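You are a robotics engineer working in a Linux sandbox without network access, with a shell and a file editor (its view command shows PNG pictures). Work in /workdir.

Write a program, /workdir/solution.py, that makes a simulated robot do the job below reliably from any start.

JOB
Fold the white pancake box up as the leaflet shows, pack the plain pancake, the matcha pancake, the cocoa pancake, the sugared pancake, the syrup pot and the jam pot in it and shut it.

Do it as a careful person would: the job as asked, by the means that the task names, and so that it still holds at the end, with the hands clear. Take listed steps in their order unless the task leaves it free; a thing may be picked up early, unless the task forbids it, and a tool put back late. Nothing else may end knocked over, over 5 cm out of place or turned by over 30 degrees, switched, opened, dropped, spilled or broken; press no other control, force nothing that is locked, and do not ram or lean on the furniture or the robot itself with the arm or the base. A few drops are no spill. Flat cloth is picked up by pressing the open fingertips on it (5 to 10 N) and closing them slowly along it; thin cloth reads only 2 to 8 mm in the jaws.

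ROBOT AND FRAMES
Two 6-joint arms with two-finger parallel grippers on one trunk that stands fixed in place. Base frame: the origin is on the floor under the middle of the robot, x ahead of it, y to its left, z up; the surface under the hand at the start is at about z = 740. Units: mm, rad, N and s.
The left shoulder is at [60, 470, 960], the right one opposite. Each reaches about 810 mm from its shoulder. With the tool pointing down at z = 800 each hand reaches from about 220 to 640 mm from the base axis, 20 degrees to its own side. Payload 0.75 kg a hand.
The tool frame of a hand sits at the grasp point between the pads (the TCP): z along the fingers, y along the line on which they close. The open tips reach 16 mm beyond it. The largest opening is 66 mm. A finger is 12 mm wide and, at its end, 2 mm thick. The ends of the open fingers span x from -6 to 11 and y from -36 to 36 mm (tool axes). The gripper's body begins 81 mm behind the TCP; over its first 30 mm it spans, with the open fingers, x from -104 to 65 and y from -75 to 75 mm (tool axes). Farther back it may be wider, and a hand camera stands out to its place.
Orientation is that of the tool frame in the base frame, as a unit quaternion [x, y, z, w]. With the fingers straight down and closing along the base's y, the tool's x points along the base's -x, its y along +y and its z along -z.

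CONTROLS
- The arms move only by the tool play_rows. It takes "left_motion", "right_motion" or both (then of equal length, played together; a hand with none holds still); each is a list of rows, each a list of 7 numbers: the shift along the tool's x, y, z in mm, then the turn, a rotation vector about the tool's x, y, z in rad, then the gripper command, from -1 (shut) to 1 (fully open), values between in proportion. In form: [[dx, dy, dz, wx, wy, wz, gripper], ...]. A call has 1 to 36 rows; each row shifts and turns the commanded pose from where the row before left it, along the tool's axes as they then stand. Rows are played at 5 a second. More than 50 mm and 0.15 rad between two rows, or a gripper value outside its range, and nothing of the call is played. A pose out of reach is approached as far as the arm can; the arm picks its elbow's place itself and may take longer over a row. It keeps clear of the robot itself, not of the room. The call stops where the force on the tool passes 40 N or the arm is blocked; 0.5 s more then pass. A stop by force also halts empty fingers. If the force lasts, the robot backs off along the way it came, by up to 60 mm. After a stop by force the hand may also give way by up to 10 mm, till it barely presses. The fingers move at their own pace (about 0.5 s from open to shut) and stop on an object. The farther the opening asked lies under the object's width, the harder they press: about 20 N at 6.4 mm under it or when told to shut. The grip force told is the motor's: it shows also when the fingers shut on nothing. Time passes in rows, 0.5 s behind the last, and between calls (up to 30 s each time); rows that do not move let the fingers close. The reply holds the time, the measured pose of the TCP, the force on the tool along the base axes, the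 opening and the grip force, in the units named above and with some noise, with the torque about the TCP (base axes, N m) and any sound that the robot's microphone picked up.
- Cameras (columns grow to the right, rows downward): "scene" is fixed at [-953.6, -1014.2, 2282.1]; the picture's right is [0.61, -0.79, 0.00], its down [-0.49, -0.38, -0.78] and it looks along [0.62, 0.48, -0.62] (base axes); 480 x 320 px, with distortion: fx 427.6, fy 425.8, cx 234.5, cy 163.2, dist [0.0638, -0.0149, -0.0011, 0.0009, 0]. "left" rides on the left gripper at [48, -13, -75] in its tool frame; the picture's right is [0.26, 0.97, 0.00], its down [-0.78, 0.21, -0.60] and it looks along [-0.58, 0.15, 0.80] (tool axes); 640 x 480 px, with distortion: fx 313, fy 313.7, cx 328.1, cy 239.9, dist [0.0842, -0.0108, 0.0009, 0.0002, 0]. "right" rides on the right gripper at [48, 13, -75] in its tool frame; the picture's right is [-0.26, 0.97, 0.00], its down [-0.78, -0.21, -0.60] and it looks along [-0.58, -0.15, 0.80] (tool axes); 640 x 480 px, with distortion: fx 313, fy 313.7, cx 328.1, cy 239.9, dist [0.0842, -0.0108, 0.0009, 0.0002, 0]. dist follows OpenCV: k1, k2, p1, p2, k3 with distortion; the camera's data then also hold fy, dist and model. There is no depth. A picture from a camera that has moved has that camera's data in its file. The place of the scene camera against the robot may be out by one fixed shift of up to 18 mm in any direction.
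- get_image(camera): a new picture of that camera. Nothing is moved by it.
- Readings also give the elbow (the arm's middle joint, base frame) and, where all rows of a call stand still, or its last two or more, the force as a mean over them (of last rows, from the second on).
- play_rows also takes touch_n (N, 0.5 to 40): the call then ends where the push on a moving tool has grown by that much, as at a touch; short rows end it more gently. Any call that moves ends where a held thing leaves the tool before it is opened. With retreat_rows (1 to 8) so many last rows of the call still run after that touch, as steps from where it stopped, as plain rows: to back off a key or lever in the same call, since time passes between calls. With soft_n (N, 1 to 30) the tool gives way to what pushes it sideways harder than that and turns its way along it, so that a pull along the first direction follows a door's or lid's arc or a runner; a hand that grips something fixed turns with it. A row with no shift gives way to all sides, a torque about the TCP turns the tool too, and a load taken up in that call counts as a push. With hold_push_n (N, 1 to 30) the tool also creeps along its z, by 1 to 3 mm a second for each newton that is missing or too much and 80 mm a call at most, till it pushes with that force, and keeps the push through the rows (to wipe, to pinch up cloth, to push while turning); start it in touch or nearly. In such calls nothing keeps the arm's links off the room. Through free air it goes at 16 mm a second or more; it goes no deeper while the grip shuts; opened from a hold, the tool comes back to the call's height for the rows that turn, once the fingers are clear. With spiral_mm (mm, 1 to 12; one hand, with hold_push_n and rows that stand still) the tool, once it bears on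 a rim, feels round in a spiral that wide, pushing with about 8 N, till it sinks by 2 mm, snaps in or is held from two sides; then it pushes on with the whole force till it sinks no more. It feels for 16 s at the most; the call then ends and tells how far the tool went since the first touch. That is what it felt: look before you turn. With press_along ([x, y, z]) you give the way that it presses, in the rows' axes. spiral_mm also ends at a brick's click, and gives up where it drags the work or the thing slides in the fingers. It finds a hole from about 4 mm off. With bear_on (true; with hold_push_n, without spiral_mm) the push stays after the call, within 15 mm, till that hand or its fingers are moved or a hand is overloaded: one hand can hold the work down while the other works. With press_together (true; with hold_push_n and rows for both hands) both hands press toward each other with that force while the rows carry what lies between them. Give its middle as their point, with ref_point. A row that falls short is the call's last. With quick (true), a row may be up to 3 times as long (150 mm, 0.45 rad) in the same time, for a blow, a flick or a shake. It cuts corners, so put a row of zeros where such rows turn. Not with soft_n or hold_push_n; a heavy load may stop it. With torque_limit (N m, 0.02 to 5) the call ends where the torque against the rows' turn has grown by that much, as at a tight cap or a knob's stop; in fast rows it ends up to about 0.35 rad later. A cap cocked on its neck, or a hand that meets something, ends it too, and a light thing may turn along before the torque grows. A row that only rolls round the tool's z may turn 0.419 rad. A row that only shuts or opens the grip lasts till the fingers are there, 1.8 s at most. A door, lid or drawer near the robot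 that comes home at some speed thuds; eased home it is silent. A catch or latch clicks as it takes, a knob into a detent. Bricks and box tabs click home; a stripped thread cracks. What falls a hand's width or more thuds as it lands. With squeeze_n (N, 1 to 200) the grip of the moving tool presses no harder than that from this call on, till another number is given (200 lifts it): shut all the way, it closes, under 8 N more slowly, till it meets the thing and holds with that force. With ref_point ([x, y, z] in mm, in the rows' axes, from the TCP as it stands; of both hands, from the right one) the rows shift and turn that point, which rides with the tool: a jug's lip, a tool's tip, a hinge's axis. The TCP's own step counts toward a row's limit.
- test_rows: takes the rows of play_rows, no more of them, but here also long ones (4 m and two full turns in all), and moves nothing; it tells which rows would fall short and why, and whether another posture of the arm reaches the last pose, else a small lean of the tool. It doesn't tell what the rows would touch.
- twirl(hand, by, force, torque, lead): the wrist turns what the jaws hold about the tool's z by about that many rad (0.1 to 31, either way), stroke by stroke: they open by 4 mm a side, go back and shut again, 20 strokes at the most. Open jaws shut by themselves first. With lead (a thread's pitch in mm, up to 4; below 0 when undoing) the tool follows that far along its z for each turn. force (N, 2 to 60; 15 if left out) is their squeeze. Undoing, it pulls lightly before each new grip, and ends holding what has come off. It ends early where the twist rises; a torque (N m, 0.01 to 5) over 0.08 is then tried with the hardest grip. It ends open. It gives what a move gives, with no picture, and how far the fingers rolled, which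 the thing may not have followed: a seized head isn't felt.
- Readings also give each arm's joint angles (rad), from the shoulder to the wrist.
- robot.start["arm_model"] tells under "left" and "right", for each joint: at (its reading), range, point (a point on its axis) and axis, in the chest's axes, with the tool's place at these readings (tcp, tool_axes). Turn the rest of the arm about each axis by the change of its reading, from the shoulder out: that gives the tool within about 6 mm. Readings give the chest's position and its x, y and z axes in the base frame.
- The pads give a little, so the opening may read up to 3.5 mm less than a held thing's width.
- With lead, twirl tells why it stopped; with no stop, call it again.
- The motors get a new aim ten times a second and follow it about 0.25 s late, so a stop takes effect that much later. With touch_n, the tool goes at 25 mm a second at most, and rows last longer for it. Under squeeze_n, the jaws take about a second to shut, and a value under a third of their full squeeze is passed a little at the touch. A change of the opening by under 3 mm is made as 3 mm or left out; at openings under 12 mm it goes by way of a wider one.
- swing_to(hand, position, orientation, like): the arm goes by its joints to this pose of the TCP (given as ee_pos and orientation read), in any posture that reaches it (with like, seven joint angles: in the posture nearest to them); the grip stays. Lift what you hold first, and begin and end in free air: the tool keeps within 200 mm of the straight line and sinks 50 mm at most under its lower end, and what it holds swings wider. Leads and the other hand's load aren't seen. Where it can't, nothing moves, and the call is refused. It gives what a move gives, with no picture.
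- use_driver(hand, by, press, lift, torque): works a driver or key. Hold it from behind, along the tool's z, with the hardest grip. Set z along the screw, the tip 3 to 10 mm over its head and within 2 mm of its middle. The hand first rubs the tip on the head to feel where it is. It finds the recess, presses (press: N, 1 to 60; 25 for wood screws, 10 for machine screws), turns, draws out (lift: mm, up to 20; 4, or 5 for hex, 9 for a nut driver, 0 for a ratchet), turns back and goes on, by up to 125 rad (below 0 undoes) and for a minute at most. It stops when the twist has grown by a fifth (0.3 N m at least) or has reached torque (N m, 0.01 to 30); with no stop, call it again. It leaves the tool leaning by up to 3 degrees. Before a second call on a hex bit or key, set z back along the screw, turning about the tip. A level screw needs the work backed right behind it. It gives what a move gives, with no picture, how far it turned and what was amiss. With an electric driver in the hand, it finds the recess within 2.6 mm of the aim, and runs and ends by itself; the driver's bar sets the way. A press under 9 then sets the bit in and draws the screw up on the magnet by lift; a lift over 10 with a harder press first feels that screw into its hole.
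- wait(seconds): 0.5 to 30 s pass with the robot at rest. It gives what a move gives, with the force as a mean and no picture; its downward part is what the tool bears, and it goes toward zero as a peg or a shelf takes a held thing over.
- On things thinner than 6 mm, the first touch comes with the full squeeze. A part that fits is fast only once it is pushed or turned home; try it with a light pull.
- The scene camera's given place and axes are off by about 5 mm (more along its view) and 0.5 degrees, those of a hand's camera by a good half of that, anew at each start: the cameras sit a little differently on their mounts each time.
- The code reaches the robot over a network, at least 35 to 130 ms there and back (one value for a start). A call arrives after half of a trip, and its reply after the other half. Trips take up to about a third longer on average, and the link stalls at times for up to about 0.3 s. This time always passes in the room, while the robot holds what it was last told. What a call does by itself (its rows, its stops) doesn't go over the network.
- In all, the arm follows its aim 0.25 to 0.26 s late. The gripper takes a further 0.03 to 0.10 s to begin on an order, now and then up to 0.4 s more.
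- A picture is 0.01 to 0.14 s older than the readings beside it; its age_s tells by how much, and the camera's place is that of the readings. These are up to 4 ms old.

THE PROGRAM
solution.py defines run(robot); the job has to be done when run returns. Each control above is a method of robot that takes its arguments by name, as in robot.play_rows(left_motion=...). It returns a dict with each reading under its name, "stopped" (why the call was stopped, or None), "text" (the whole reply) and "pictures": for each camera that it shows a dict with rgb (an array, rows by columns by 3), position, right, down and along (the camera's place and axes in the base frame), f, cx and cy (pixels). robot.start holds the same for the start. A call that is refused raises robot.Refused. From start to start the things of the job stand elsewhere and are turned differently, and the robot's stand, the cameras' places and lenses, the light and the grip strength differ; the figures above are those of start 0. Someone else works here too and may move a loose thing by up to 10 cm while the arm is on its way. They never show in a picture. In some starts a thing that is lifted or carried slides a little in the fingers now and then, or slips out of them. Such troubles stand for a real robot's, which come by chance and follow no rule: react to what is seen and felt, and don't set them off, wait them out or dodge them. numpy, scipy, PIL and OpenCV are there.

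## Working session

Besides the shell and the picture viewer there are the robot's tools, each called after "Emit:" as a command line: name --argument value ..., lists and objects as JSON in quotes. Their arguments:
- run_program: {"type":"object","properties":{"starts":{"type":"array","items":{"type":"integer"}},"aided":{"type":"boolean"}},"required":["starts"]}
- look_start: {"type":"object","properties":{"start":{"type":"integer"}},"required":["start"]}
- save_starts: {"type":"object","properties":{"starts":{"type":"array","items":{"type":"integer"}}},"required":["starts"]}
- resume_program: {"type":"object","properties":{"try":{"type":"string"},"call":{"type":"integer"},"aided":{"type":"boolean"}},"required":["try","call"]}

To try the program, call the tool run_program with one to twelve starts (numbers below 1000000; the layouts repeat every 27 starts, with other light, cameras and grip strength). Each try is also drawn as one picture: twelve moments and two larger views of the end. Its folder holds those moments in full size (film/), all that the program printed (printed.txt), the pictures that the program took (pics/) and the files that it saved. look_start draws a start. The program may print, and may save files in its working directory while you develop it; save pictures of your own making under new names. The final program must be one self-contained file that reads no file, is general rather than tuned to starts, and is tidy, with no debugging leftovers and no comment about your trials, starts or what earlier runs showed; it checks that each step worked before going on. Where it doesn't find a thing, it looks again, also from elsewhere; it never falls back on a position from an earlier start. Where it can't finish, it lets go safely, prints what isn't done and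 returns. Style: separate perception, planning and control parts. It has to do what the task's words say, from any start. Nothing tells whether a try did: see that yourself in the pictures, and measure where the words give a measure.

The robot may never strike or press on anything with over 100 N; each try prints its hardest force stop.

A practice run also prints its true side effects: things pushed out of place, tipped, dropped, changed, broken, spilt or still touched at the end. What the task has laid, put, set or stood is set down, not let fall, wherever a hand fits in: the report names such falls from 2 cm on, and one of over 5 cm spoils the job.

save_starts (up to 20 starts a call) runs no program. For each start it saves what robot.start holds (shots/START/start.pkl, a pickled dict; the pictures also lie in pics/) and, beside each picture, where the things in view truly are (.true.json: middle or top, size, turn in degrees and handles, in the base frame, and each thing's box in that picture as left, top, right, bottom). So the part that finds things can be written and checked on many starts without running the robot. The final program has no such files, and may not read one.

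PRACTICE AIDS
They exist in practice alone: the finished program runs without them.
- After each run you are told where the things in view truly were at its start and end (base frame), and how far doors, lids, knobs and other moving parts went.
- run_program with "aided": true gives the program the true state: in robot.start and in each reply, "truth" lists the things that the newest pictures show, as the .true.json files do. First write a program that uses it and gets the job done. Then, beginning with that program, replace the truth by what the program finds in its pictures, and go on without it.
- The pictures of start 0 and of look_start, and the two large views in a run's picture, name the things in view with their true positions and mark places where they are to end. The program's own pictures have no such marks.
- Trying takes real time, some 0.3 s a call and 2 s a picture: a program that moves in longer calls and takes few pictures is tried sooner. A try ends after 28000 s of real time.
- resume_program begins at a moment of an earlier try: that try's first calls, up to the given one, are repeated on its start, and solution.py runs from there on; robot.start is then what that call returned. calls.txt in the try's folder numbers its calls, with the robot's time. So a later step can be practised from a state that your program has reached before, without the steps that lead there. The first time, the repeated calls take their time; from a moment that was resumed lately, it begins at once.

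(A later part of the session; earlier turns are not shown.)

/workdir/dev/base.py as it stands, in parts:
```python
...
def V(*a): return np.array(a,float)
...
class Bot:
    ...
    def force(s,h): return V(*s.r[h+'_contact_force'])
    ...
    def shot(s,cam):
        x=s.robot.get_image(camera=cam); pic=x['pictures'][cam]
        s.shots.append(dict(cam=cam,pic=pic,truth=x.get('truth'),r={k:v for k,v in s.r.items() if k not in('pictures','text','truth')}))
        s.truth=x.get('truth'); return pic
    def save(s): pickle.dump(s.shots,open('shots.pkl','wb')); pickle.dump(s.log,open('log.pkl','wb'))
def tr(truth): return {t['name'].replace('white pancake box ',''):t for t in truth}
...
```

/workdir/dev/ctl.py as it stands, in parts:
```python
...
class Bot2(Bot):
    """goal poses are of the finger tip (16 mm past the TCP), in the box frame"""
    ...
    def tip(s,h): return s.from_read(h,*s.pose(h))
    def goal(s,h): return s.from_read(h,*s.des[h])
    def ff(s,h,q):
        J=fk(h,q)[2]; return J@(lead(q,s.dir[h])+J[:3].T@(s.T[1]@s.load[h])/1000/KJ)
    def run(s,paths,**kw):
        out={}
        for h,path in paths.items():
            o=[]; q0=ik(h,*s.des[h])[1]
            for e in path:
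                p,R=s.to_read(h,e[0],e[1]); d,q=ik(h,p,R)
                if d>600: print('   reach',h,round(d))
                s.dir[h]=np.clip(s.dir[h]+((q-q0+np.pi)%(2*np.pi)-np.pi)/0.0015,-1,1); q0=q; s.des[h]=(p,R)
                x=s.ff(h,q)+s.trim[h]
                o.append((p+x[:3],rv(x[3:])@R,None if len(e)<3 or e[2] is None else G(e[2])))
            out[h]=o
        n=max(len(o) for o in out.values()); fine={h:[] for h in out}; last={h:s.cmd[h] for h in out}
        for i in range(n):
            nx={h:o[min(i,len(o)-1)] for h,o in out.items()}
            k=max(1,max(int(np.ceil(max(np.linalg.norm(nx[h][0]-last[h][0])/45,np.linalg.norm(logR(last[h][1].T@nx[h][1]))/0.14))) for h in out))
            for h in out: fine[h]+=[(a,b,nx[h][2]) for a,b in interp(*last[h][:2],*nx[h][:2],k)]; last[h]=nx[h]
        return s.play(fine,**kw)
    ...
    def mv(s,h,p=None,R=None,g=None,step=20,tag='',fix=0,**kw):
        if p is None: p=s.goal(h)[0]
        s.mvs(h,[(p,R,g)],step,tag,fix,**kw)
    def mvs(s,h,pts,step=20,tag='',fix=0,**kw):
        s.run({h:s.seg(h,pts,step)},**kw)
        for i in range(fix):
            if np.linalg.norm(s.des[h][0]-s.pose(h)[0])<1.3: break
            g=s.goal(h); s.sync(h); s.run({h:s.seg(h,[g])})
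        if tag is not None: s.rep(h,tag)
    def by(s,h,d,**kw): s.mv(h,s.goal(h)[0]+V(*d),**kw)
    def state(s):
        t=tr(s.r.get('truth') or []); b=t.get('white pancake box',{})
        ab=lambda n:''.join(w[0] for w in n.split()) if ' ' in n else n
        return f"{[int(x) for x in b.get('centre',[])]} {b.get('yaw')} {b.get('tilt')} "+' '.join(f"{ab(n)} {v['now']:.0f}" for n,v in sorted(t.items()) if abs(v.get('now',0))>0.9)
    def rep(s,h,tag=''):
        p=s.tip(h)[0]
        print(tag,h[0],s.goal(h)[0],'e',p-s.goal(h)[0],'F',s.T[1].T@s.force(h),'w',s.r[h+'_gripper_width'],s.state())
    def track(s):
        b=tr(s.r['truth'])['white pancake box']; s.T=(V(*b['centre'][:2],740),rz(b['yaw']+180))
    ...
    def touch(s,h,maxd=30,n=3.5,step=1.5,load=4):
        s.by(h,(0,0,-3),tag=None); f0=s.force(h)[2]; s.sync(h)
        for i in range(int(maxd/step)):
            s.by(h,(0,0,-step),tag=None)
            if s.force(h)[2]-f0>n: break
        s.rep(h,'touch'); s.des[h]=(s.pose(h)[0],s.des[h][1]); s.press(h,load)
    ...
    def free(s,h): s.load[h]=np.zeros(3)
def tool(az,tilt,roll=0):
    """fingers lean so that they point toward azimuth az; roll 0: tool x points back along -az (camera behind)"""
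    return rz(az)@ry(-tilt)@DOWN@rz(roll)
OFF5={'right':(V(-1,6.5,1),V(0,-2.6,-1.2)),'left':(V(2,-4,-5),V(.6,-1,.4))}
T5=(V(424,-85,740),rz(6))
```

View /tmp/a.png

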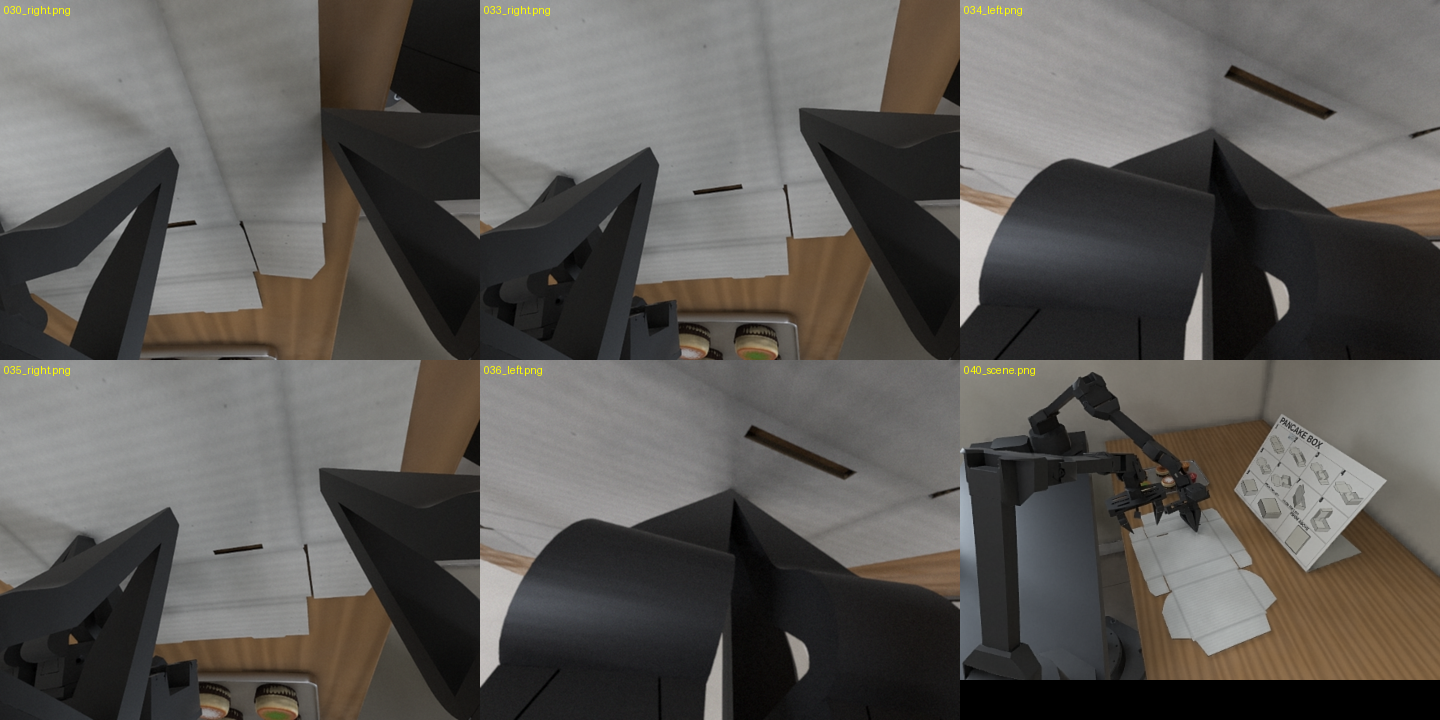

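View /workdir/runs/018_start5/film.png

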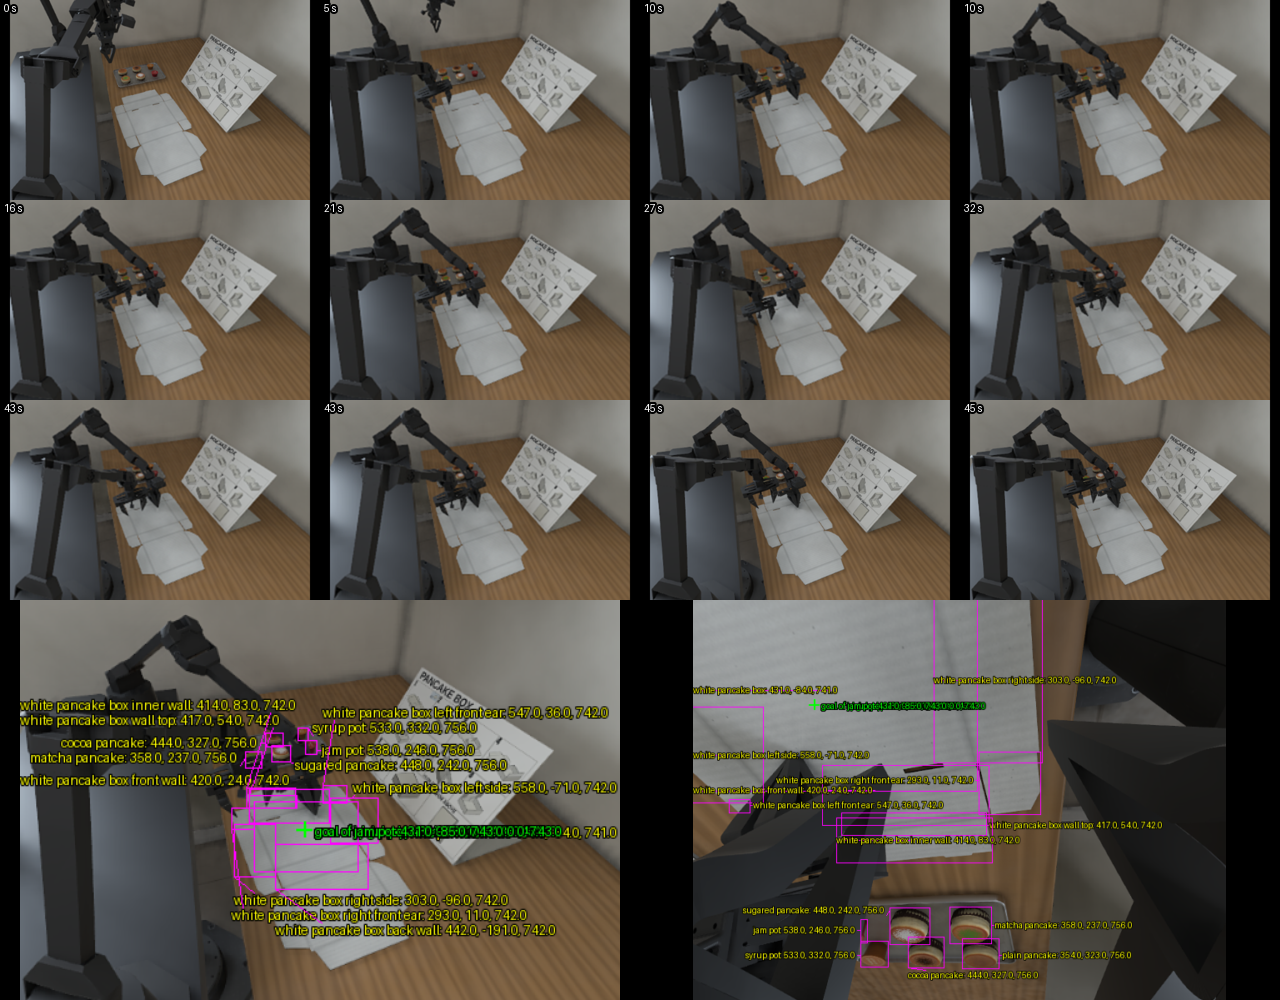

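```bash
cd /workdir; cat > solution.py <<'E'
import sys; sys.path.insert(0,'/workdir/dev')
from ctl import *
def run(robot):
    b=Bot2(robot,T5,OFF5)
    RL=tool(-80,35)
    b.mv('right',(-128,20,100),tool(0,12,-90),66,tag=None)
    b.mv('left',(50,25,60),RL,0,tag=None)
    b.mv('left',(50,25,14),fix=1,tag=None); b.touch('left',load=25)
    b.load['left']=V(-6,0,-25); b.mv('left')
    for tilt,N in ((4,8),(0,10),(8,12)):
        print('---',tilt,N)
        b.track(); R=tool(0,tilt,-90)
        b.mv('right',(-126,20,30),R,tag=None)
        b.mv('right',(-126,20,10+33*np.sin(np.radians(tilt))),fix=1,tag=None); b.touch('right',load=0)
        z=b.goal('right')[0][2]
        b.mv('right',V(-121.6,20,z),step=4)
        b.load['right']=V(N,0,0); b.mv('right')
        p=b.goal('right')[0]
        path=[]
        for a in np.radians([15,35,55,75]):
            path.append((p+53*V(1-np.cos(a),0,np.sin(a)),R,None,V(N*np.cos(a)+2*np.sin(a),0,-N*np.sin(a)+2*np.cos(a))))
        b.run({'right':path}); b.rep('right','arc')
        b.shot('right'); b.shot('left')
        b.free('right'); b.by('right',(-10,0,30))
        if tr(b.r['truth'])['right side']['now']>8: break
    b.shot('right')
    robot.wait(seconds=10); b.mv('right',(-110,20,100))
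    b.shot('scene')
    b.save()
E
python3 - <<'E'
s=open('/workdir/dev/ctl.py').read()
s=s.replace("""                x=s.ff(h,q)+s.trim[h]""","""                if len(e)>3: s.load[h]=e[3]
                x=s.ff(h,q)+s.trim[h]""")
open('/workdir/dev/ctl.py','w').write(s)
E
```

```text
(no output)
```

Emit:
run_program --starts '[5]' --aided true

```text
start 5: the program ran to its end; ended at 56 s after 47 calls; force stops 0; side effects: pancake box is still touched; picture: runs/019_start5/film.png
truly, at the start (base frame, mm): white pancake box middle [424.0, -85.0, 741.0], turned -174.0 degrees; plain pancake middle [354.0, 323.0, 756.0], turned 93.0 degrees; white pancake box inside top [424.0, -87.0, 743.0], turned -174.0 degrees; matcha pancake middle [358.0, 237.0, 756.0], turned 173.0 degrees; cocoa pancake middle [444.0, 327.0, 756.0], turned -107.0 degrees; sugared pancake middle [448.0, 242.0, 756.0], turned -27.0 degrees; syrup pot middle [533.0, 332.0, 756.0], turned -87.0 degrees; jam pot middle [538.0, 246.0, 756.0], turned -87.0 degrees; steel tray middle [448.0, 285.0, 746.0], turned -87.0 degrees; white pancake box right front ear middle [286.0, 8.0, 741.0], turned to -0.0 degrees (shut 90.0, open 0.0); white pancake box right side middle [297.0, -99.0, 741.0], turned to 0.0 degrees (shut 90.0, open 0.0); white pancake box front wall middle [413.0, 22.0, 741.0], turned to -0.0 degrees (shut 90.0, open 0.0); white pancake box wall top middle [410.0, 52.0, 741.0], turned to -0.0 degrees (shut 90.0, open 0.0); white pancake box inner wall middle [407.0, 81.0, 741.0], turned to -0.0 degrees (shut 90.0, open 0.0); white pancake box right back ear middle [308.0, -206.0, 741.0], turned to 0.0 degrees (shut 90.0, open 0.0); white pancake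 box back wall middle [436.0, -193.0, 741.0], turned to -0.0 degrees (shut 90.0, open 0.0)
truly, at the end (base frame, mm): white pancake box middle [426.0, -88.0, 741.0], turned -173.0 degrees; plain pancake middle [354.0, 323.0, 756.0], turned 93.0 degrees; white pancake box inside top [427.0, -90.0, 743.0], turned -173.0 degrees; matcha pancake middle [358.0, 237.0, 756.0], turned 173.0 degrees; cocoa pancake middle [444.0, 327.0, 756.0], turned -107.0 degrees; sugared pancake middle [448.0, 242.0, 756.0], turned -27.0 degrees; syrup pot middle [533.0, 332.0, 756.0], turned -87.0 degrees; jam pot middle [538.0, 246.0, 756.0], turned -87.0 degrees; white pancake box front wall middle [412.0, 19.0, 742.0], turned to 0.0 degrees (shut 90.0, open 0.0); white pancake box left side middle [553.0, -72.0, 742.0], turned to 0.0 degrees (shut 90.0, open 0.0); white pancake box left front ear middle [539.0, 35.0, 742.0], turned to 0.0 degrees (shut 90.0, open 0.0); white pancake box right side middle [300.0, -105.0, 748.0], turned to 13.0 degrees (shut 90.0, open 0.0); white pancake box wall top middle [408.0, 49.0, 742.0], turned to -0.0 degrees (shut 90.0, open 0.0); white pancake box right front ear middle [286.0, 2.0, 747.0], turned to 0.0 degrees (shut 90.0, open 0.0); white pancake box inner wall middle [405.0, 78.0, 742.0], turned to -0.0 degrees (shut 90.0, open 0.0); white pancake box back wall middle [440.0, -196.0, 741.0], turned to 0.0 degrees (shut 90.0, open 0.0)
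truly, parts that move: white pancake box right front ear turns from 90 (shut) to 0 (open) degrees: -0 at the start, -0 to -0 on the way, 0 at the end; white pancake box right side turns from 90 (shut) to 0 (open) degrees: 0 at the start, 0 to 13 on the way, 13 at the end; white pancake box front wall turns from 90 (shut) to 0 (open) degrees: -0 at the start, -0 to -0 on the way, 0 at the end; white pancake box wall top turns from 90 (shut) to 0 (open) degrees: -0 at the start, -0 to -0 on the way, -0 at the end; white pancake box inner wall turns from 90 (shut) to 0 (open) degrees: -0 at the start, -0 to -0 on the way, -0 at the end; white pancake box right back ear turns from 90 (shut) to 0 (open) degrees: 0 at the start, 0 to 0 on the way, 0 at the end; white pancake box back wall turns from 90 (shut) to 0 (open) degrees: -0 at the start, -0 to -0 on the way, 0 at the end; white pancake box right lid wing turns from 90 (shut) to 0 (open) degrees: 0 at the start, 0 to 0 on the way, 0 at the end
```

```bash
cd /workdir; dev/lg
```

```text
/workdir/runs/019_start5
touch l [53.7 27.1 0.7] e [1.8 -0.1 5.4] F [-4 6.8 5.3] w 0.0 [424, -85, 742] -174.0 0 
load l [55.5 27 6.1] e [0.3 -0.7 -0.5] F [-3.9 3.7 24.3] w 0.0 [425, -85, 741] -174.0 0 
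 l [55.5 27 6.1] e [0 -0.8 -0.3] F [2.2 9 24.8] w 0.0 [425, -85, 741] -174.0 0 
--- 4 8
touch r [-124 21.8 3.6] e [-0.9 0.1 0.7] F [0.9 1.4 6.6] w 66.0 [424, -86, 741] -174.0 0 
load r [-124.8 22 4.3] e [-0.2 -0.1 -0.1] F [2.5 1.2 9.1] w 66.0 [424, -86, 741] -174.0 0 
 r [-121.6 20 4.3] e [-2.5 0.5 -0] F [-4.5 -3.5 1.1] w 66.0 [424, -86, 741] -174.0 0 
 r [-121.6 20 4.3] e [2 -1.3 0.4] F [-12.2 -2.9 0.8] w 66.0 [424, -86, 741] -174.0 0 
arc r [-82.3 20 55.5] e [3.6 -8.3 -0.8] F [-4.1 -4.1 -0.3] w 66.0 [425, -86, 741] -174.0 0 rs 4
 r [-92.3 20 85.5] e [-1.8 -2.8 1.1] F [4.4 4.5 -3] w 66.0 [425, -86, 741] -174.0 0 rs 4
--- 0 10
touch r [-127.2 22 2.6] e [0.3 0.4 3.1] F [-5.4 -8.1 9.1] w 65.6 [425, -87, 741] -174.0 0 rs 4
load r [-126.9 22.4 5.7] e [-0 -0 0] F [-4.7 -7.3 6.5] w 65.6 [425, -87, 741] -174.0 0 rs 4
 r [-121.6 20 5.7] e [-1.3 1.4 0.2] F [-4 -3.2 2.9] w 66.0 [425, -87, 741] -174.0 0 rs 4
 r [-121.6 20 5.7] e [2.1 -0.5 0] F [-16.2 -1.5 2.2] w 66.0 [425, -87, 741] -174.0 0 rs 4
arc r [-82.3 20 56.9] e [4.9 -11.3 -7.1] F [-4.6 -4.5 0] w 66.0 [427, -88, 741] -172.0 0 rs 13
 r [-92.3 20 86.9] e [-1.5 -0.8 -1.5] F [4.5 4.3 -1.7] w 66.0 [427, -88, 741] -172.0 0 rs 13
 r [-110 20 100] e [-2 -2.8 -2.2] F [3.7 5 -2.4] w 66.0 [426, -88, 741] -173.0 0 rs 13
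```

```bash
cd /workdir; tail -3 runs/019_start5/calls.txt | cut -c1-150; cat > solution.py <<'E'
import sys; sys.path.insert(0,'/workdir/dev')
from ctl import *
def run(robot):
    b=Bot2(robot,T5,OFF5); b.track(); R=tool(0,15,-90)
    def ang(): return tr(b.r['truth'])['right side']['now']
    b.mv('right',(-132,0,50),R,tag=None)
    b.mv('right',(-132,0,12),R,fix=1)
    b.mv('right',(-121,0,12),R,step=5)
    def P(a,r=44): a=np.radians(a); return V(-101.5-r*np.cos(a)-2*np.sin(a)+32,0,max(r*np.sin(a),3)+8.5)
    for a in (10,20,30,10,45,20,60,30,75,45,90,60,100,70,110,80,120,85):
        b.mv('right',P(a,47 if a<25 else 42),R if a<50 else tool(0,0,-90),step=5,tag=str(a))
        if a in (20,60,120): b.shot('right')
    b.mv('right',P(60,42)); b.r=robot.wait(seconds=10); print(ang()); b.r=robot.wait(seconds=30); print(ang());  b.r=robot.wait(seconds=30); print(ang())
    b.shot('right'); b.shot('left')
    b.shot('scene')
    b.save()
E
```

```text
45 54.8 s wait
46 55.8 s play_rows
47 55.9 s get_image
```

Emit:
resume_program --try "019_start5" --call 46 --aided true

```text
start 5: the program ran to its end; ended at 163 s after 34 calls; force stops 0; side effects: pancake box is still touched; picture: runs/020_start5/film.png
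truly, at the start (base frame, mm): white pancake box middle [424.0, -85.0, 741.0], turned -174.0 degrees; plain pancake middle [354.0, 323.0, 756.0], turned 93.0 degrees; white pancake box inside top [424.0, -87.0, 743.0], turned -174.0 degrees; matcha pancake middle [358.0, 237.0, 756.0], turned 173.0 degrees; cocoa pancake middle [444.0, 327.0, 756.0], turned -107.0 degrees; sugared pancake middle [448.0, 242.0, 756.0], turned -27.0 degrees; syrup pot middle [533.0, 332.0, 756.0], turned -87.0 degrees; jam pot middle [538.0, 246.0, 756.0], turned -87.0 degrees; steel tray middle [448.0, 285.0, 746.0], turned -87.0 degrees; white pancake box right front ear middle [286.0, 8.0, 741.0], turned to -0.0 degrees (shut 90.0, open 0.0); white pancake box right side middle [297.0, -99.0, 741.0], turned to 0.0 degrees (shut 90.0, open 0.0); white pancake box front wall middle [413.0, 22.0, 741.0], turned to -0.0 degrees (shut 90.0, open 0.0); white pancake box wall top middle [410.0, 52.0, 741.0], turned to -0.0 degrees (shut 90.0, open 0.0); white pancake box inner wall middle [407.0, 81.0, 741.0], turned to -0.0 degrees (shut 90.0, open 0.0); white pancake box right back ear middle [308.0, -206.0, 741.0], turned to 0.0 degrees (shut 90.0, open 0.0); white pancake box back wall middle [436.0, -193.0, 741.0], turned to -0.0 degrees (shut 90.0, open 0.0)
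truly, at the end (base frame, mm): white pancake box middle [425.0, -90.0, 741.0], turned -173.0 degrees; plain pancake middle [354.0, 323.0, 756.0], turned 93.0 degrees; white pancake box inside top [425.0, -92.0, 743.0], turned -173.0 degrees; matcha pancake middle [358.0, 237.0, 756.0], turned 173.0 degrees; cocoa pancake middle [444.0, 327.0, 756.0], turned -107.0 degrees; sugared pancake middle [448.0, 242.0, 756.0], turned -27.0 degrees; syrup pot middle [533.0, 332.0, 756.0], turned -87.0 degrees; jam pot middle [538.0, 246.0, 756.0], turned -87.0 degrees; white pancake box right side middle [309.0, -105.0, 764.0], turned to 55.9 degrees (shut 90.0, open 0.0); white pancake box front wall middle [411.0, 17.0, 742.0], turned to 0.0 degrees (shut 90.0, open 0.0); white pancake box left side middle [552.0, -74.0, 742.0], turned to 0.0 degrees (shut 90.0, open 0.0); white pancake box left front ear middle [538.0, 33.0, 742.0], turned to 0.0 degrees (shut 90.0, open 0.0); white pancake box wall top middle [407.0, 47.0, 742.0], turned to -0.0 degrees (shut 90.0, open 0.0); white pancake box right front ear middle [295.0, 2.0, 763.0], turned to -0.0 degrees (shut 90.0, open 0.0); white pancake box right back ear middle [323.0, -212.0, 763.0], turned to -0.0 degrees (shut 90.0, open 0.0); white pancake box inner wall middle [403.0, 76.0, 742.0], turned to -0.0 degrees (shut 90.0, open 0.0)
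truly, parts that move: white pancake box right front ear turns from 90 (shut) to 0 (open) degrees: -0 at the start, -0 to -0 on the way, -0 at the end; white pancake box right side turns from 90 (shut) to 0 (open) degrees: 0 at the start, 0 to 110.7 on the way, 55.9 at the end; white pancake box front wall turns from 90 (shut) to 0 (open) degrees: -0 at the start, -0 to -0 on the way, 0 at the end; white pancake box wall top turns from 90 (shut) to 0 (open) degrees: -0 at the start, -0 to -0 on the way, -0 at the end; white pancake box inner wall turns from 90 (shut) to 0 (open) degrees: -0 at the start, -0 to -0 on the way, -0 at the end; white pancake box right back ear turns from 90 (shut) to 0 (open) degrees: 0 at the start, 0 to 0 on the way, -0 at the end; white pancake box back wall turns from 90 (shut) to 0 (open) degrees: -0 at the start, -0 to -0 on the way, 0 at the end; white pancake box right lid wing turns from 90 (shut) to 0 (open) degrees: 0 at the start, 0 to 0 on the way, 0 at the end
```

```bash
cd /workdir; dev/lg
```

```text
/workdir/runs/020_start5
 r [-132 0 12] e [-0.2 -3.2 0.6] F [-2.3 -2.4 1.8] w 66.0 [426, -88, 741] -173.0 0 rs 13
 r [-121 0 12] e [3.8 2.6 3.2] F [-3.1 -3.9 1.3] w 66.0 [426, -88, 741] -173.0 0 rs 13
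10 r [-116.1 0 16.7] e [1.2 2.7 1.2] F [-1 0.6 -3.8] w 66.0 [426, -88, 741] -173.0 0 rs 14
20 r [-114.3 -0 24.6] e [0.9 2.2 -0.7] F [-1 1.5 -4.8] w 66.0 [426, -88, 741] -173.0 0 rs 21
30 r [-106.9 -0 29.5] e [-5.1 2.5 -1.3] F [-6.3 -1.1 -3.5] w 66.0 [426, -89, 741] -173.0 0 rs 26
10 r [-116.1 0 16.7] e [1.3 1.5 1.3] F [0.7 0.5 2.9] w 66.0 [426, -89, 741] -173.0 0 rs 15
45 r [-100.6 -0 38.2] e [-6.1 1.9 -2.2] F [-8.8 -3.6 -2.8] w 66.0 [426, -89, 741] -173.0 0 rs 37
20 r [-114.3 -0 24.6] e [0.8 1.7 1.5] F [0.9 1.5 1] w 66.0 [426, -89, 741] -173.0 0 rs 22
60 r [-92.2 -0 44.9] e [-3 3.5 2.1] F [-6.8 -2.1 -1.2] w 66.0 [426, -89, 741] -173.0 0 rs 59
30 r [-106.9 -0 29.5] e [-0.6 1.1 1] F [2.4 4.3 -2.4] w 66.0 [426, -89, 741] -173.0 0 rs 34
75 r [-82.3 -0 49.1] e [-2.8 1.9 3.2] F [-7.9 -3.4 -1.3] w 66.0 [426, -89, 741] -173.0 0 rs 72
45 r [-100.6 -0 38.2] e [0.8 -0.1 1.8] F [1.3 5.3 -2.7] w 66.0 [426, -89, 741] -173.0 0 rs 48
90 r [-71.5 0 50.5] e [-1.9 1.6 2.1] F [-7.3 -2.4 -1.8] w 66.0 [426, -89, 741] -173.0 0 rs 85
60 r [-92.2 -0 44.9] e [0.7 -0.1 2.2] F [3.8 5.4 -2.8] w 66.0 [426, -89, 741] -172.0 0 rs 64
100 r [-64.2 0 49.9] e [-1.6 0.7 3.5] F [-8.1 -5.1 0.4] w 66.0 [426, -89, 741] -172.0 0 rs 93
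70 r [-85.7 0 48] e [0.9 -0.7 1.9] F [5.2 3.5 -2.7] w 66.0 [426, -89, 741] -172.0 0 rs 72
110 r [-57 0 48] e [-2.3 2.3 3.6] F [-8.2 -3.8 0.6] w 66.0 [426, -89, 741] -173.0 0 rs 101
80 r [-78.8 0 49.9] e [-1 1.5 0.6] F [4.2 4.9 -1.6] w 66.0 [426, -89, 741] -173.0 0 rs 78
120 r [-50.2 0 44.9] e [-2.1 4.1 4] F [-9.5 -3 -0.2] w 66.0 [426, -89, 741] -172.0 0 rs 110
85 r [-75.2 -0 50.3] e [0.1 1.5 2.7] F [3.8 5.1 -2.2] w 66.0 [426, -89, 741] -172.0 0 rs 84
 r [-92.2 -0 44.9] e [1.5 1.3 3.3] F [4.1 4.5 -2] w 66.0 [426, -89, 741] -172.0 0 rs 66
64.4
55.9
55.9
```

```bash
cd /workdir; tail -6 runs/020_start5/calls.txt | cut -c1-150; cat > solution.py <<'E'
import sys; sys.path.insert(0,'/workdir/dev')
from ctl import *
def run(robot):
    b=Bot2(robot,T5,OFF5); b.track(); R=tool(0,15,-90)
    def ang(): return tr(b.r['truth'])['right side']['now']
    b.mv('right',(-132,0,50),R,tag=None)
    b.mv('right',(-132,0,12),R,fix=1)
    b.mv('right',(-121,0,12),R,step=5)
    def P(a,r=44): a=np.radians(a); return V(-101.5-r*np.cos(a)-2*np.sin(a)+32,0,max(r*np.sin(a),3)+8.5)
    b.mvs('right',[(P(a),) for a in (15,30,50,70,90)],step=10)
    b.mvs('right',[(P(a),) for a in (70,50)]+[((-135,0,35),)],step=10)
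    R=tool(0,0,-90)
    b.mvs('right',[((-135,0,70),),((-165,0,70),R,0),((-165,0,20),)])
    def P(a,r=42): a=np.radians(a); return V(-101.5-r*np.cos(a)-4*np.sin(a),0,max(r*np.sin(a)-4*np.cos(a)+1.5,3))
    for m in (105,120,135,150,165,178):
        a0=ang()
        b.mvs('right',[(P(a),) for a in np.linspace(a0,m,7)],step=12,tag='max%d'%m)
        if m>160: b.shot('right'); b.shot('left')
        b.mvs('right',[(P(a),) for a in np.linspace(m,max(a0-15,25),7)],step=12,tag='back')
        b.r=robot.wait(seconds=5); print(ang())
    b.r=robot.wait(seconds=30); print(ang())
    b.shot('right'); b.shot('left')
    b.save()
E
```

```text
75 101.2 s wait
76 131.8 s wait
77 162.4 s wait
78 162.5 s get_image
79 162.6 s get_image
80 162.7 s get_image
```

Emit:
resume_program --try "019_start5" --call 46 --aided true

```text
start 5: the program ran to its end; ended at 164 s after 32 calls; force stops 0; side effects: pancake box is still touched; picture: runs/021_start5/film.png
truly, at the start (base frame, mm): white pancake box middle [424.0, -85.0, 741.0], turned -174.0 degrees; plain pancake middle [354.0, 323.0, 756.0], turned 93.0 degrees; white pancake box inside top [424.0, -87.0, 743.0], turned -174.0 degrees; matcha pancake middle [358.0, 237.0, 756.0], turned 173.0 degrees; cocoa pancake middle [444.0, 327.0, 756.0], turned -107.0 degrees; sugared pancake middle [448.0, 242.0, 756.0], turned -27.0 degrees; syrup pot middle [533.0, 332.0, 756.0], turned -87.0 degrees; jam pot middle [538.0, 246.0, 756.0], turned -87.0 degrees; steel tray middle [448.0, 285.0, 746.0], turned -87.0 degrees; white pancake box right front ear middle [286.0, 8.0, 741.0], turned to -0.0 degrees (shut 90.0, open 0.0); white pancake box right side middle [297.0, -99.0, 741.0], turned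 to 0.0 degrees (shut 90.0, open 0.0); white pancake box front wall middle [413.0, 22.0, 741.0], turned to -0.0 degrees (shut 90.0, open 0.0); white pancake box wall top middle [410.0, 52.0, 741.0], turned to -0.0 degrees (shut 90.0, open 0.0); white pancake box inner wall middle [407.0, 81.0, 741.0], turned to -0.0 degrees (shut 90.0, open 0.0); white pancake box right back ear middle [308.0, -206.0, 741.0], turned to 0.0 degrees (shut 90.0, open 0.0); white pancake box back wall middle [436.0, -193.0, 741.0], turned to -0.0 degrees (shut 90.0, open 0.0)
truly, at the end (base frame, mm): white pancake box middle [425.0, -90.0, 741.0], turned -173.0 degrees; plain pancake middle [354.0, 323.0, 756.0], turned 93.0 degrees; white pancake box inside top [425.0, -91.0, 743.0], turned -173.0 degrees; matcha pancake middle [358.0, 237.0, 756.0], turned 173.0 degrees; cocoa pancake middle [444.0, 327.0, 756.0], turned -107.0 degrees; sugared pancake middle [448.0, 242.0, 756.0], turned -27.0 degrees; syrup pot middle [533.0, 332.0, 756.0], turned -87.0 degrees; jam pot middle [538.0, 246.0, 756.0], turned -87.0 degrees; white pancake box right side middle [323.0, -103.0, 768.0], turned to 86.6 degrees (shut 90.0, open 0.0); white pancake box front wall middle [411.0, 18.0, 742.0], turned to 0.0 degrees (shut 90.0, open 0.0); white pancake box left side middle [552.0, -73.0, 742.0], turned to 0.0 degrees (shut 90.0, open 0.0); white pancake box left front ear middle [538.0, 33.0, 742.0], turned to 0.0 degrees (shut 90.0, open 0.0); white pancake box right front ear middle [292.0, -4.0, 767.0], turned to -37.1 degrees (shut 90.0, open 0.0); white pancake box right back ear middle [318.0, -206.0, 767.0], turned to -37.1 degrees (shut 90.0, open 0.0); white pancake box wall top middle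 [408.0, 47.0, 742.0], turned to -0.0 degrees (shut 90.0, open 0.0); white pancake box inner wall middle [404.0, 77.0, 742.0], turned to -0.0 degrees (shut 90.0, open 0.0)
truly, parts that move: white pancake box right front ear turns from 90 (shut) to 0 (open) degrees: -0 at the start, -76.3 to -0 on the way, -37.1 at the end; white pancake box right side turns from 90 (shut) to 0 (open) degrees: 0 at the start, 0 to 161 on the way, 86.6 at the end; white pancake box front wall turns from 90 (shut) to 0 (open) degrees: -0 at the start, -0 to -0 on the way, 0 at the end; white pancake box wall top turns from 90 (shut) to 0 (open) degrees: -0 at the start, -0 to -0 on the way, -0 at the end; white pancake box inner wall turns from 90 (shut) to 0 (open) degrees: -0 at the start, -0 to -0 on the way, -0 at the end; white pancake box right back ear turns from 90 (shut) to 0 (open) degrees: 0 at the start, -76.2 to 0 on the way, -37.1 at the end; white pancake box back wall turns from 90 (shut) to 0 (open) degrees: -0 at the start, -0 to -0 on the way, 0 at the end; white pancake box left side turns from 90 (shut) to 0 (open) degrees: 0 at the start, 0 to 0 on the way, 0 at the end
```

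```bash
cd /workdir; dev/lg
```

```text
/workdir/runs/021_start5
 r [-132 0 12] e [2.4 -1.1 1.2] F [0.2 1.1 1.9] w 66.0 [426, -88, 741] -173.0 0 rs 13
 r [-121 0 12] e [3.8 1.7 1.7] F [-3.1 -3.8 1.3] w 66.0 [426, -88, 741] -173.0 0 rs 13
 r [-71.5 0 52.5] e [-2.6 2 1] F [-7 -2.5 -0.2] w 66.0 [426, -88, 741] -173.0 0 rs 81
 r [-135 0 35] e [2.5 -1.1 -0.7] F [3 4.5 -3.3] w 66.0 [426, -89, 741] -173.0 0 rs 38
 r [-165 0 20] e [3.3 -0.1 -0.3] F [-0 0.5 1.5] w 0.0 [426, -89, 741] -173.0 0 rs 38
max105 r [-94.5 0 43.1] e [-1.2 2.4 0.1] F [-7.2 -2.8 1.9] w 0.0 [426, -89, 741] -173.0 0 rs 103
back r [-141.3 0 15.6] e [-10.4 1 1.9] F [-15.4 -6.4 12.9] w 0.0 [426, -89, 741] -173.0 0 rs 32
28.7
max120 r [-84 0 39.9] e [-2.5 1.9 1.4] F [-7.6 -3.5 1] w 0.0 [426, -89, 741] -173.0 0 rs 114
back r [-141.3 0 15.6] e [-7.3 0.8 5] F [-15.7 -8.2 17.2] w 0.0 [426, -89, 741] -173.0 0 rs 40
34.4
max135 r [-74.6 -0 34] e [-0.4 2.6 3.1] F [-8.4 -3.4 2.1] w 0.0 [426, -89, 741] -173.0 0 rs 130
back r [-141.3 0 15.6] e [2.9 0.2 0.1] F [0.7 0.8 2] w 0.0 [426, -89, 741] -173.0 0 rs 66
66.3
max150 r [-67.1 0 26] e [-2.6 2.3 4.3] F [-12.2 -8.1 11.3] w 0.0 [426, -89, 741] -173.0 0 rbe -12 rfe -12 rs 142
back r [-130.9 -0 31.8] e [3.1 -1.1 0.7] F [3.6 3.2 -0.9] w 0.0 [426, -89, 741] -173.0 0 rbe -3 rfe -3 rs 73
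73.3
max165 r [-62 -0 16.2] e [-3.8 1.2 12] F [-17.9 -13.6 20.4] w 0.0 [426, -89, 741] -173.0 0 rbe -24 rfe -24 rs 147
back r [-127 -0 35.1] e [1.5 -0.9 1.7] F [4.2 4.1 -2.1] w 0.0 [426, -89, 741] -173.0 0 rbe -20 rfe -20 rs 80
80.1
max178 r [-59.7 0 7] e [-2.5 2.1 13.1] F [-13.6 -9.8 17.8] w 0.0 [426, -89, 741] -173.0 0 rbe -69 rfe -69 rs 159
back r [-122.8 0 37.9] e [2.5 -1.8 0.1] F [3.8 4.7 -1.6] w 0.0 [426, -89, 741] -173.0 0 rbe -37 rfe -37 rs 87
86.6
86.6
```

```bash
cd /workdir; cat > solution.py <<'E'
import sys; sys.path.insert(0,'/workdir/dev')
from ctl import *
def run(robot):
    b=Bot2(robot,T5,OFF5)
    def ang(): return tr(b.r['truth'])['right side']['now']
    b.rep=lambda *a:None
    RL=tool(-80,35)
    b.mv('right',(-128,20,100),tool(0,12,-90),66,tag=None)
    b.mv('left',(50,25,60),RL,0,tag=None)
    b.mv('left',(50,25,14),fix=1,tag=None); b.touch('left',load=25)
    b.load['left']=V(-4,0,-25); b.mv('left')
    for tilt,N in ((0,2),(0,4),(0,8),(-10,4),(-10,8),(15,2),(15,4),(15,8)):
        b.track(); R=tool(0,tilt,-90); w=66 if tilt>=0 else 0
        if tilt<0: R=tool(0,10,0)
        u=-154.6+(33*np.cos(np.radians(tilt)) if w else -5)
        b.mv('right',(u-7,20,30),R,w,tag=None)
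        b.mv('right',(u-7,20,10+33*np.sin(np.radians(max(0,tilt)))),fix=1,tag=None); b.touch('right',load=0)
        z=b.goal('right')[0][2]
        b.mv('right',V(u,20,z),step=4); p0=b.tip('right')[0]
        b.load['right']=V(N,0,0); b.mv('right'); p=b.tip('right')[0]
        print('---',tilt,N,p0,p,'F',b.force('right'),ang(),b.state())
        b.shot('right')
        b.load['right']=V(N,0,1); b.by('right',(0.5,0,7),step=4)
        for i in range(4):
            print('   ',b.tip('right')[0]-p,'edge %.1f'%(53*np.radians(ang())),'F',b.force('right'))
            if i==0: b.shot('right')
            if ang()<0.5: break
            b.r=robot.wait(seconds=0.5)
        b.free('right'); b.by('right',(-12,0,3))
    b.save()
E
```

```text
(no output)
```

Emit:
run_program --starts '[5]' --aided true

```text
start 5: the program ran to its end; ended at 124 s after 139 calls; force stops 0; side effects: pancake box is still touched; picture: runs/022_start5/film.png
truly, at the start (base frame, mm): white pancake box middle [424.0, -85.0, 741.0], turned -174.0 degrees; plain pancake middle [354.0, 323.0, 756.0], turned 93.0 degrees; white pancake box inside top [424.0, -87.0, 743.0], turned -174.0 degrees; matcha pancake middle [358.0, 237.0, 756.0], turned 173.0 degrees; cocoa pancake middle [444.0, 327.0, 756.0], turned -107.0 degrees; sugared pancake middle [448.0, 242.0, 756.0], turned -27.0 degrees; syrup pot middle [533.0, 332.0, 756.0], turned -87.0 degrees; jam pot middle [538.0, 246.0, 756.0], turned -87.0 degrees; steel tray middle [448.0, 285.0, 746.0], turned -87.0 degrees; white pancake box right front ear middle [286.0, 8.0, 741.0], turned to -0.0 degrees (shut 90.0, open 0.0); white pancake box right side middle [297.0, -99.0, 741.0], turned to 0.0 degrees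 (shut 90.0, open 0.0); white pancake box front wall middle [413.0, 22.0, 741.0], turned to -0.0 degrees (shut 90.0, open 0.0); white pancake box wall top middle [410.0, 52.0, 741.0], turned to -0.0 degrees (shut 90.0, open 0.0); white pancake box inner wall middle [407.0, 81.0, 741.0], turned to -0.0 degrees (shut 90.0, open 0.0); white pancake box right back ear middle [308.0, -206.0, 741.0], turned to 0.0 degrees (shut 90.0, open 0.0); white pancake box back wall middle [436.0, -193.0, 741.0], turned to -0.0 degrees (shut 90.0, open 0.0)
truly, at the end (base frame, mm): white pancake box middle [424.0, -87.0, 741.0], turned -174.0 degrees; plain pancake middle [354.0, 323.0, 756.0], turned 93.0 degrees; white pancake box inside top [424.0, -88.0, 743.0], turned -174.0 degrees; matcha pancake middle [358.0, 237.0, 756.0], turned 173.0 degrees; cocoa pancake middle [444.0, 327.0, 756.0], turned -107.0 degrees; sugared pancake middle [448.0, 242.0, 756.0], turned -27.0 degrees; syrup pot middle [533.0, 332.0, 756.0], turned -87.0 degrees; jam pot middle [538.0, 246.0, 756.0], turned -87.0 degrees; white pancake box right side middle [296.0, -99.0, 742.0], turned to 0.7 degrees (shut 90.0, open 0.0); white pancake box front wall middle [413.0, 21.0, 742.0], turned to 0.0 degrees (shut 90.0, open 0.0); white pancake box left side middle [552.0, -74.0, 742.0], turned to 0.0 degrees (shut 90.0, open 0.0); white pancake box right front ear middle [286.0, 8.0, 742.0], turned to 0.0 degrees (shut 90.0, open 0.0); white pancake box left front ear middle [541.0, 33.0, 742.0], turned to 0.0 degrees (shut 90.0, open 0.0); white pancake box wall top middle [410.0, 51.0, 742.0], turned to -0.0 degrees (shut 90.0, open 0.0); white pancake box right back ear middle [307.0, -206.0, 742.0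], turned to 0.0 degrees (shut 90.0, open 0.0); white pancake box inner wall middle [407.0, 80.0, 742.0], turned to -0.0 degrees (shut 90.0, open 0.0)
truly, parts that move: white pancake box right front ear turns from 90 (shut) to 0 (open) degrees: -0 at the start, -0 to -0 on the way, 0 at the end; white pancake box right side turns from 90 (shut) to 0 (open) degrees: 0 at the start, 0 to 4.3 on the way, 0.7 at the end; white pancake box front wall turns from 90 (shut) to 0 (open) degrees: -0 at the start, -0 to -0 on the way, 0 at the end; white pancake box wall top turns from 90 (shut) to 0 (open) degrees: -0 at the start, -0 to -0 on the way, -0 at the end; white pancake box inner wall turns from 90 (shut) to 0 (open) degrees: -0 at the start, -0 to -0 on the way, -0 at the end; white pancake box right back ear turns from 90 (shut) to 0 (open) degrees: 0 at the start, 0 to 0 on the way, 0 at the end; white pancake box back wall turns from 90 (shut) to 0 (open) degrees: -0 at the start, -0 to -0 on the way, 0 at the end; white pancake box right lid wing turns from 90 (shut) to 0 (open) degrees: 0 at the start, 0 to 0 on the way, 0 at the end
```

```bash
cd /workdir; dev/lg
```

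```text
/workdir/runs/022_start5
--- 0 2 [-124.2 21.2 5.9] [-120.2 18.6 5.7] F [-3.2 -4.1 2.3] 0.0 [425, -86, 741] -174.0 0 
 [1.5 -0.1 8.7] edge 0.0 F [-0.3 0.7 -3]
--- 0 4 [-122.9 20.9 5.7] [-114.7 15.5 6.1] F [-1.3 -3.2 1.1] 0.0 [425, -86, 741] -174.0 0 
 [2.1 1.5 7.9] edge 0.0 F [0.2 0.6 -3]
--- 0 8 [-122.8 20.2 5.6] [-108.3 8.9 6.8] F [3.9 4.9 -2.9] 0.0 [425, -86, 741] -174.0 0 
 [0.3 -0.5 6.6] edge 0.0 F [-0.2 -0.9 -4]
--- -10 4 [-161.3 22.3 3] [-154 18.1 3.2] F [-0.6 -1.4 1.5] 0.0 [424, -86, 741] -174.0 0 
 [1.9 1.2 8.5] edge 0.0 F [0.5 1.7 -3.2]
--- -10 8 [-164.7 21.7 3.1] [-152.3 17.3 3.4] F [-9.3 -3.6 2.2] 0.0 [424, -86, 741] -174.0 0 
 [9.2 -1.7 8.7] edge -0.0 F [-0.1 0.1 -2.6]
--- 15 2 [-122.7 18.8 9.7] [-120.4 17.4 10.2] F [-1.9 -4.1 1.1] -0.0 [424, -87, 741] -174.0 0 
 [1.9 0.2 7.2] edge -0.0 F [-0.2 0.4 -3.2]
--- 15 4 [-122.9 20.9 9.8] [-117.1 17.7 9.7] F [-4.4 -3.3 1.5] 0.0 [424, -87, 741] -174.0 0 
 [0.1 -0 2.3] edge 2.4 F [-4.8 -1.6 -5]
 [0.1 0.1 2.9] edge 3.0 F [-4.5 -1 -4.5]
 [0.1 0.1 3.3] edge 3.3 F [-5 -2.4 -4]
 [0.3 0 3.5] edge 3.7 F [-5.4 -3.1 -4.5]
--- 15 8 [-121.5 20 12] [-116.9 17.3 11.8] F [-9.9 -4.3 2] 0.8 [424, -87, 741] -174.0 0 
 [12.4 -2.8 9.5] edge 0.6 F [0.4 -0.6 -3.3]
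 [12.8 -2.5 10.5] edge 0.6 F [0.9 1.1 -3]
 [13 -2.4 10.9] edge 0.6 F [0.1 0.9 -3.2]
 [13.4 -2 11.2] edge 0.6 F [0.2 1.3 -2.5]
```

```bash
cd /workdir; cat > solution.py <<'E'
import sys; sys.path.insert(0,'/workdir/dev')
from ctl import *
def run(robot):
    b=Bot2(robot,T5,OFF5)
    def ang(): return tr(b.r['truth'])['right side']['now']
    b.rep=lambda *a:None
    RL=tool(-80,35)
    b.mv('right',(-128,20,100),tool(0,12,-90),66,tag=None)
    b.mv('left',(50,25,60),RL,0,tag=None)
    b.mv('left',(50,25,14),fix=1,tag=None); b.touch('left',load=25)
    b.load['left']=V(-4,0,-25); b.mv('left')
    for tilt,N in ((15,2),(15,4),(15,6),(15,8)):
        b.track(); R=tool(0,tilt,-90); w=66
        b.mv('right',(-126,20,30),R,w,tag=None)
        b.mv('right',(-126,20,15),fix=1,tag=None); b.mv('right',(-126,20,9.5),step=3,fix=1)
        b.mv('right',V(-117,20,9.5),step=3); p0=b.tip('right')[0]
        b.load['right']=V(N,0,0); b.mv('right'); p=b.tip('right')[0]
        print('---',tilt,N,p0,p,'F',b.force('right'),ang(),b.state())
        for a in np.radians([5,10,16,24,32,40,50]):
            T=min(a*4,1+a)
            b.run({'right':[(V(-117,20,9.5)+53*V(1-np.cos(a),0,np.sin(a)),R,None,V(N*np.cos(a)+T*np.sin(a),0,-N*np.sin(a)+T*np.cos(a)))]*2})
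            t=np.radians(ang()); d=b.tip('right')[0]-p-V(53,0,0)
            print('   %.0f %.1f rad %.1f nrm %.1f'%(np.degrees(a),ang(),d@V(-np.cos(t),0,np.sin(t)),d@V(np.sin(t),0,np.cos(t))),'v %.1f'%d[1],'F',b.force('right'),b.state())
            if d@V(np.sin(t),0,np.cos(t))>5: break
        b.shot('right')
        b.free('right'); b.by('right',(-12,0,3))
        if ang()>4: break
    b.save()
E
```

```text
(no output)
```

Emit:
run_program --starts '[5]' --aided true

```text
start 5: the program ran to its end; ended at 58 s after 57 calls; force stops 0; side effects: pancake box is still touched; picture: runs/023_start5/film.png
truly, at the start (base frame, mm): white pancake box middle [424.0, -85.0, 741.0], turned -174.0 degrees; plain pancake middle [354.0, 323.0, 756.0], turned 93.0 degrees; white pancake box inside top [424.0, -87.0, 743.0], turned -174.0 degrees; matcha pancake middle [358.0, 237.0, 756.0], turned 173.0 degrees; cocoa pancake middle [444.0, 327.0, 756.0], turned -107.0 degrees; sugared pancake middle [448.0, 242.0, 756.0], turned -27.0 degrees; syrup pot middle [533.0, 332.0, 756.0], turned -87.0 degrees; jam pot middle [538.0, 246.0, 756.0], turned -87.0 degrees; steel tray middle [448.0, 285.0, 746.0], turned -87.0 degrees; white pancake box right front ear middle [286.0, 8.0, 741.0], turned to -0.0 degrees (shut 90.0, open 0.0); white pancake box right side middle [297.0, -99.0, 741.0], turned to 0.0 degrees (shut 90.0, open 0.0); white pancake box front wall middle [413.0, 22.0, 741.0], turned to -0.0 degrees (shut 90.0, open 0.0); white pancake box wall top middle [410.0, 52.0, 741.0], turned to -0.0 degrees (shut 90.0, open 0.0); white pancake box inner wall middle [407.0, 81.0, 741.0], turned to -0.0 degrees (shut 90.0, open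 0.0); white pancake box right back ear middle [308.0, -206.0, 741.0], turned to 0.0 degrees (shut 90.0, open 0.0); white pancake box back wall middle [436.0, -193.0, 741.0], turned to -0.0 degrees (shut 90.0, open 0.0)
truly, at the end (base frame, mm): white pancake box middle [426.0, -88.0, 741.0], turned -173.0 degrees; plain pancake middle [354.0, 323.0, 756.0], turned 93.0 degrees; white pancake box inside top [427.0, -89.0, 743.0], turned -173.0 degrees; matcha pancake middle [358.0, 237.0, 756.0], turned 173.0 degrees; cocoa pancake middle [444.0, 327.0, 756.0], turned -107.0 degrees; sugared pancake middle [448.0, 242.0, 756.0], turned -27.0 degrees; syrup pot middle [533.0, 332.0, 756.0], turned -87.0 degrees; jam pot middle [538.0, 246.0, 756.0], turned -87.0 degrees; white pancake box right side middle [301.0, -103.0, 750.0], turned to 17.9 degrees (shut 90.0, open 0.0); white pancake box front wall middle [413.0, 20.0, 742.0], turned to 0.0 degrees (shut 90.0, open 0.0); white pancake box left side middle [554.0, -72.0, 742.0], turned to 0.0 degrees (shut 90.0, open 0.0); white pancake box right front ear middle [287.0, 3.0, 750.0], turned to 0.0 degrees (shut 90.0, open 0.0); white pancake box left front ear middle [540.0, 35.0, 742.0], turned to 0.0 degrees (shut 90.0, open 0.0); white pancake box wall top middle [409.0, 49.0, 742.0], turned to -0.0 degrees (shut 90.0, open 0.0); white pancake box inner wall middle [406.0, 79.0, 742.0], turned to -0.0 degrees (shut 90.0, open 0.0); white pancake box right back ear middle [314.0, -210.0, 750.0], turned to 0.0 degrees (shut 90.0, open 0.0)
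truly, parts that move: white pancake box right front ear turns from 90 (shut) to 0 (open) degrees: -0 at the start, -0 to -0 on the way, 0 at the end; white pancake box right side turns from 90 (shut) to 0 (open) degrees: 0 at the start, 0 to 45.3 on the way, 17.9 at the end; white pancake box front wall turns from 90 (shut) to 0 (open) degrees: -0 at the start, -0 to -0 on the way, 0 at the end; white pancake box wall top turns from 90 (shut) to 0 (open) degrees: -0 at the start, -0 to -0 on the way, -0 at the end; white pancake box inner wall turns from 90 (shut) to 0 (open) degrees: -0 at the start, -0 to -0 on the way, -0 at the end; white pancake box right back ear turns from 90 (shut) to 0 (open) degrees: 0 at the start, 0 to 0 on the way, 0 at the end; white pancake box back wall turns from 90 (shut) to 0 (open) degrees: -0 at the start, -0 to -0 on the way, 0 at the end; white pancake box right lid wing turns from 90 (shut) to 0 (open) degrees: 0 at the start, 0 to 0 on the way, 0 at the end
```

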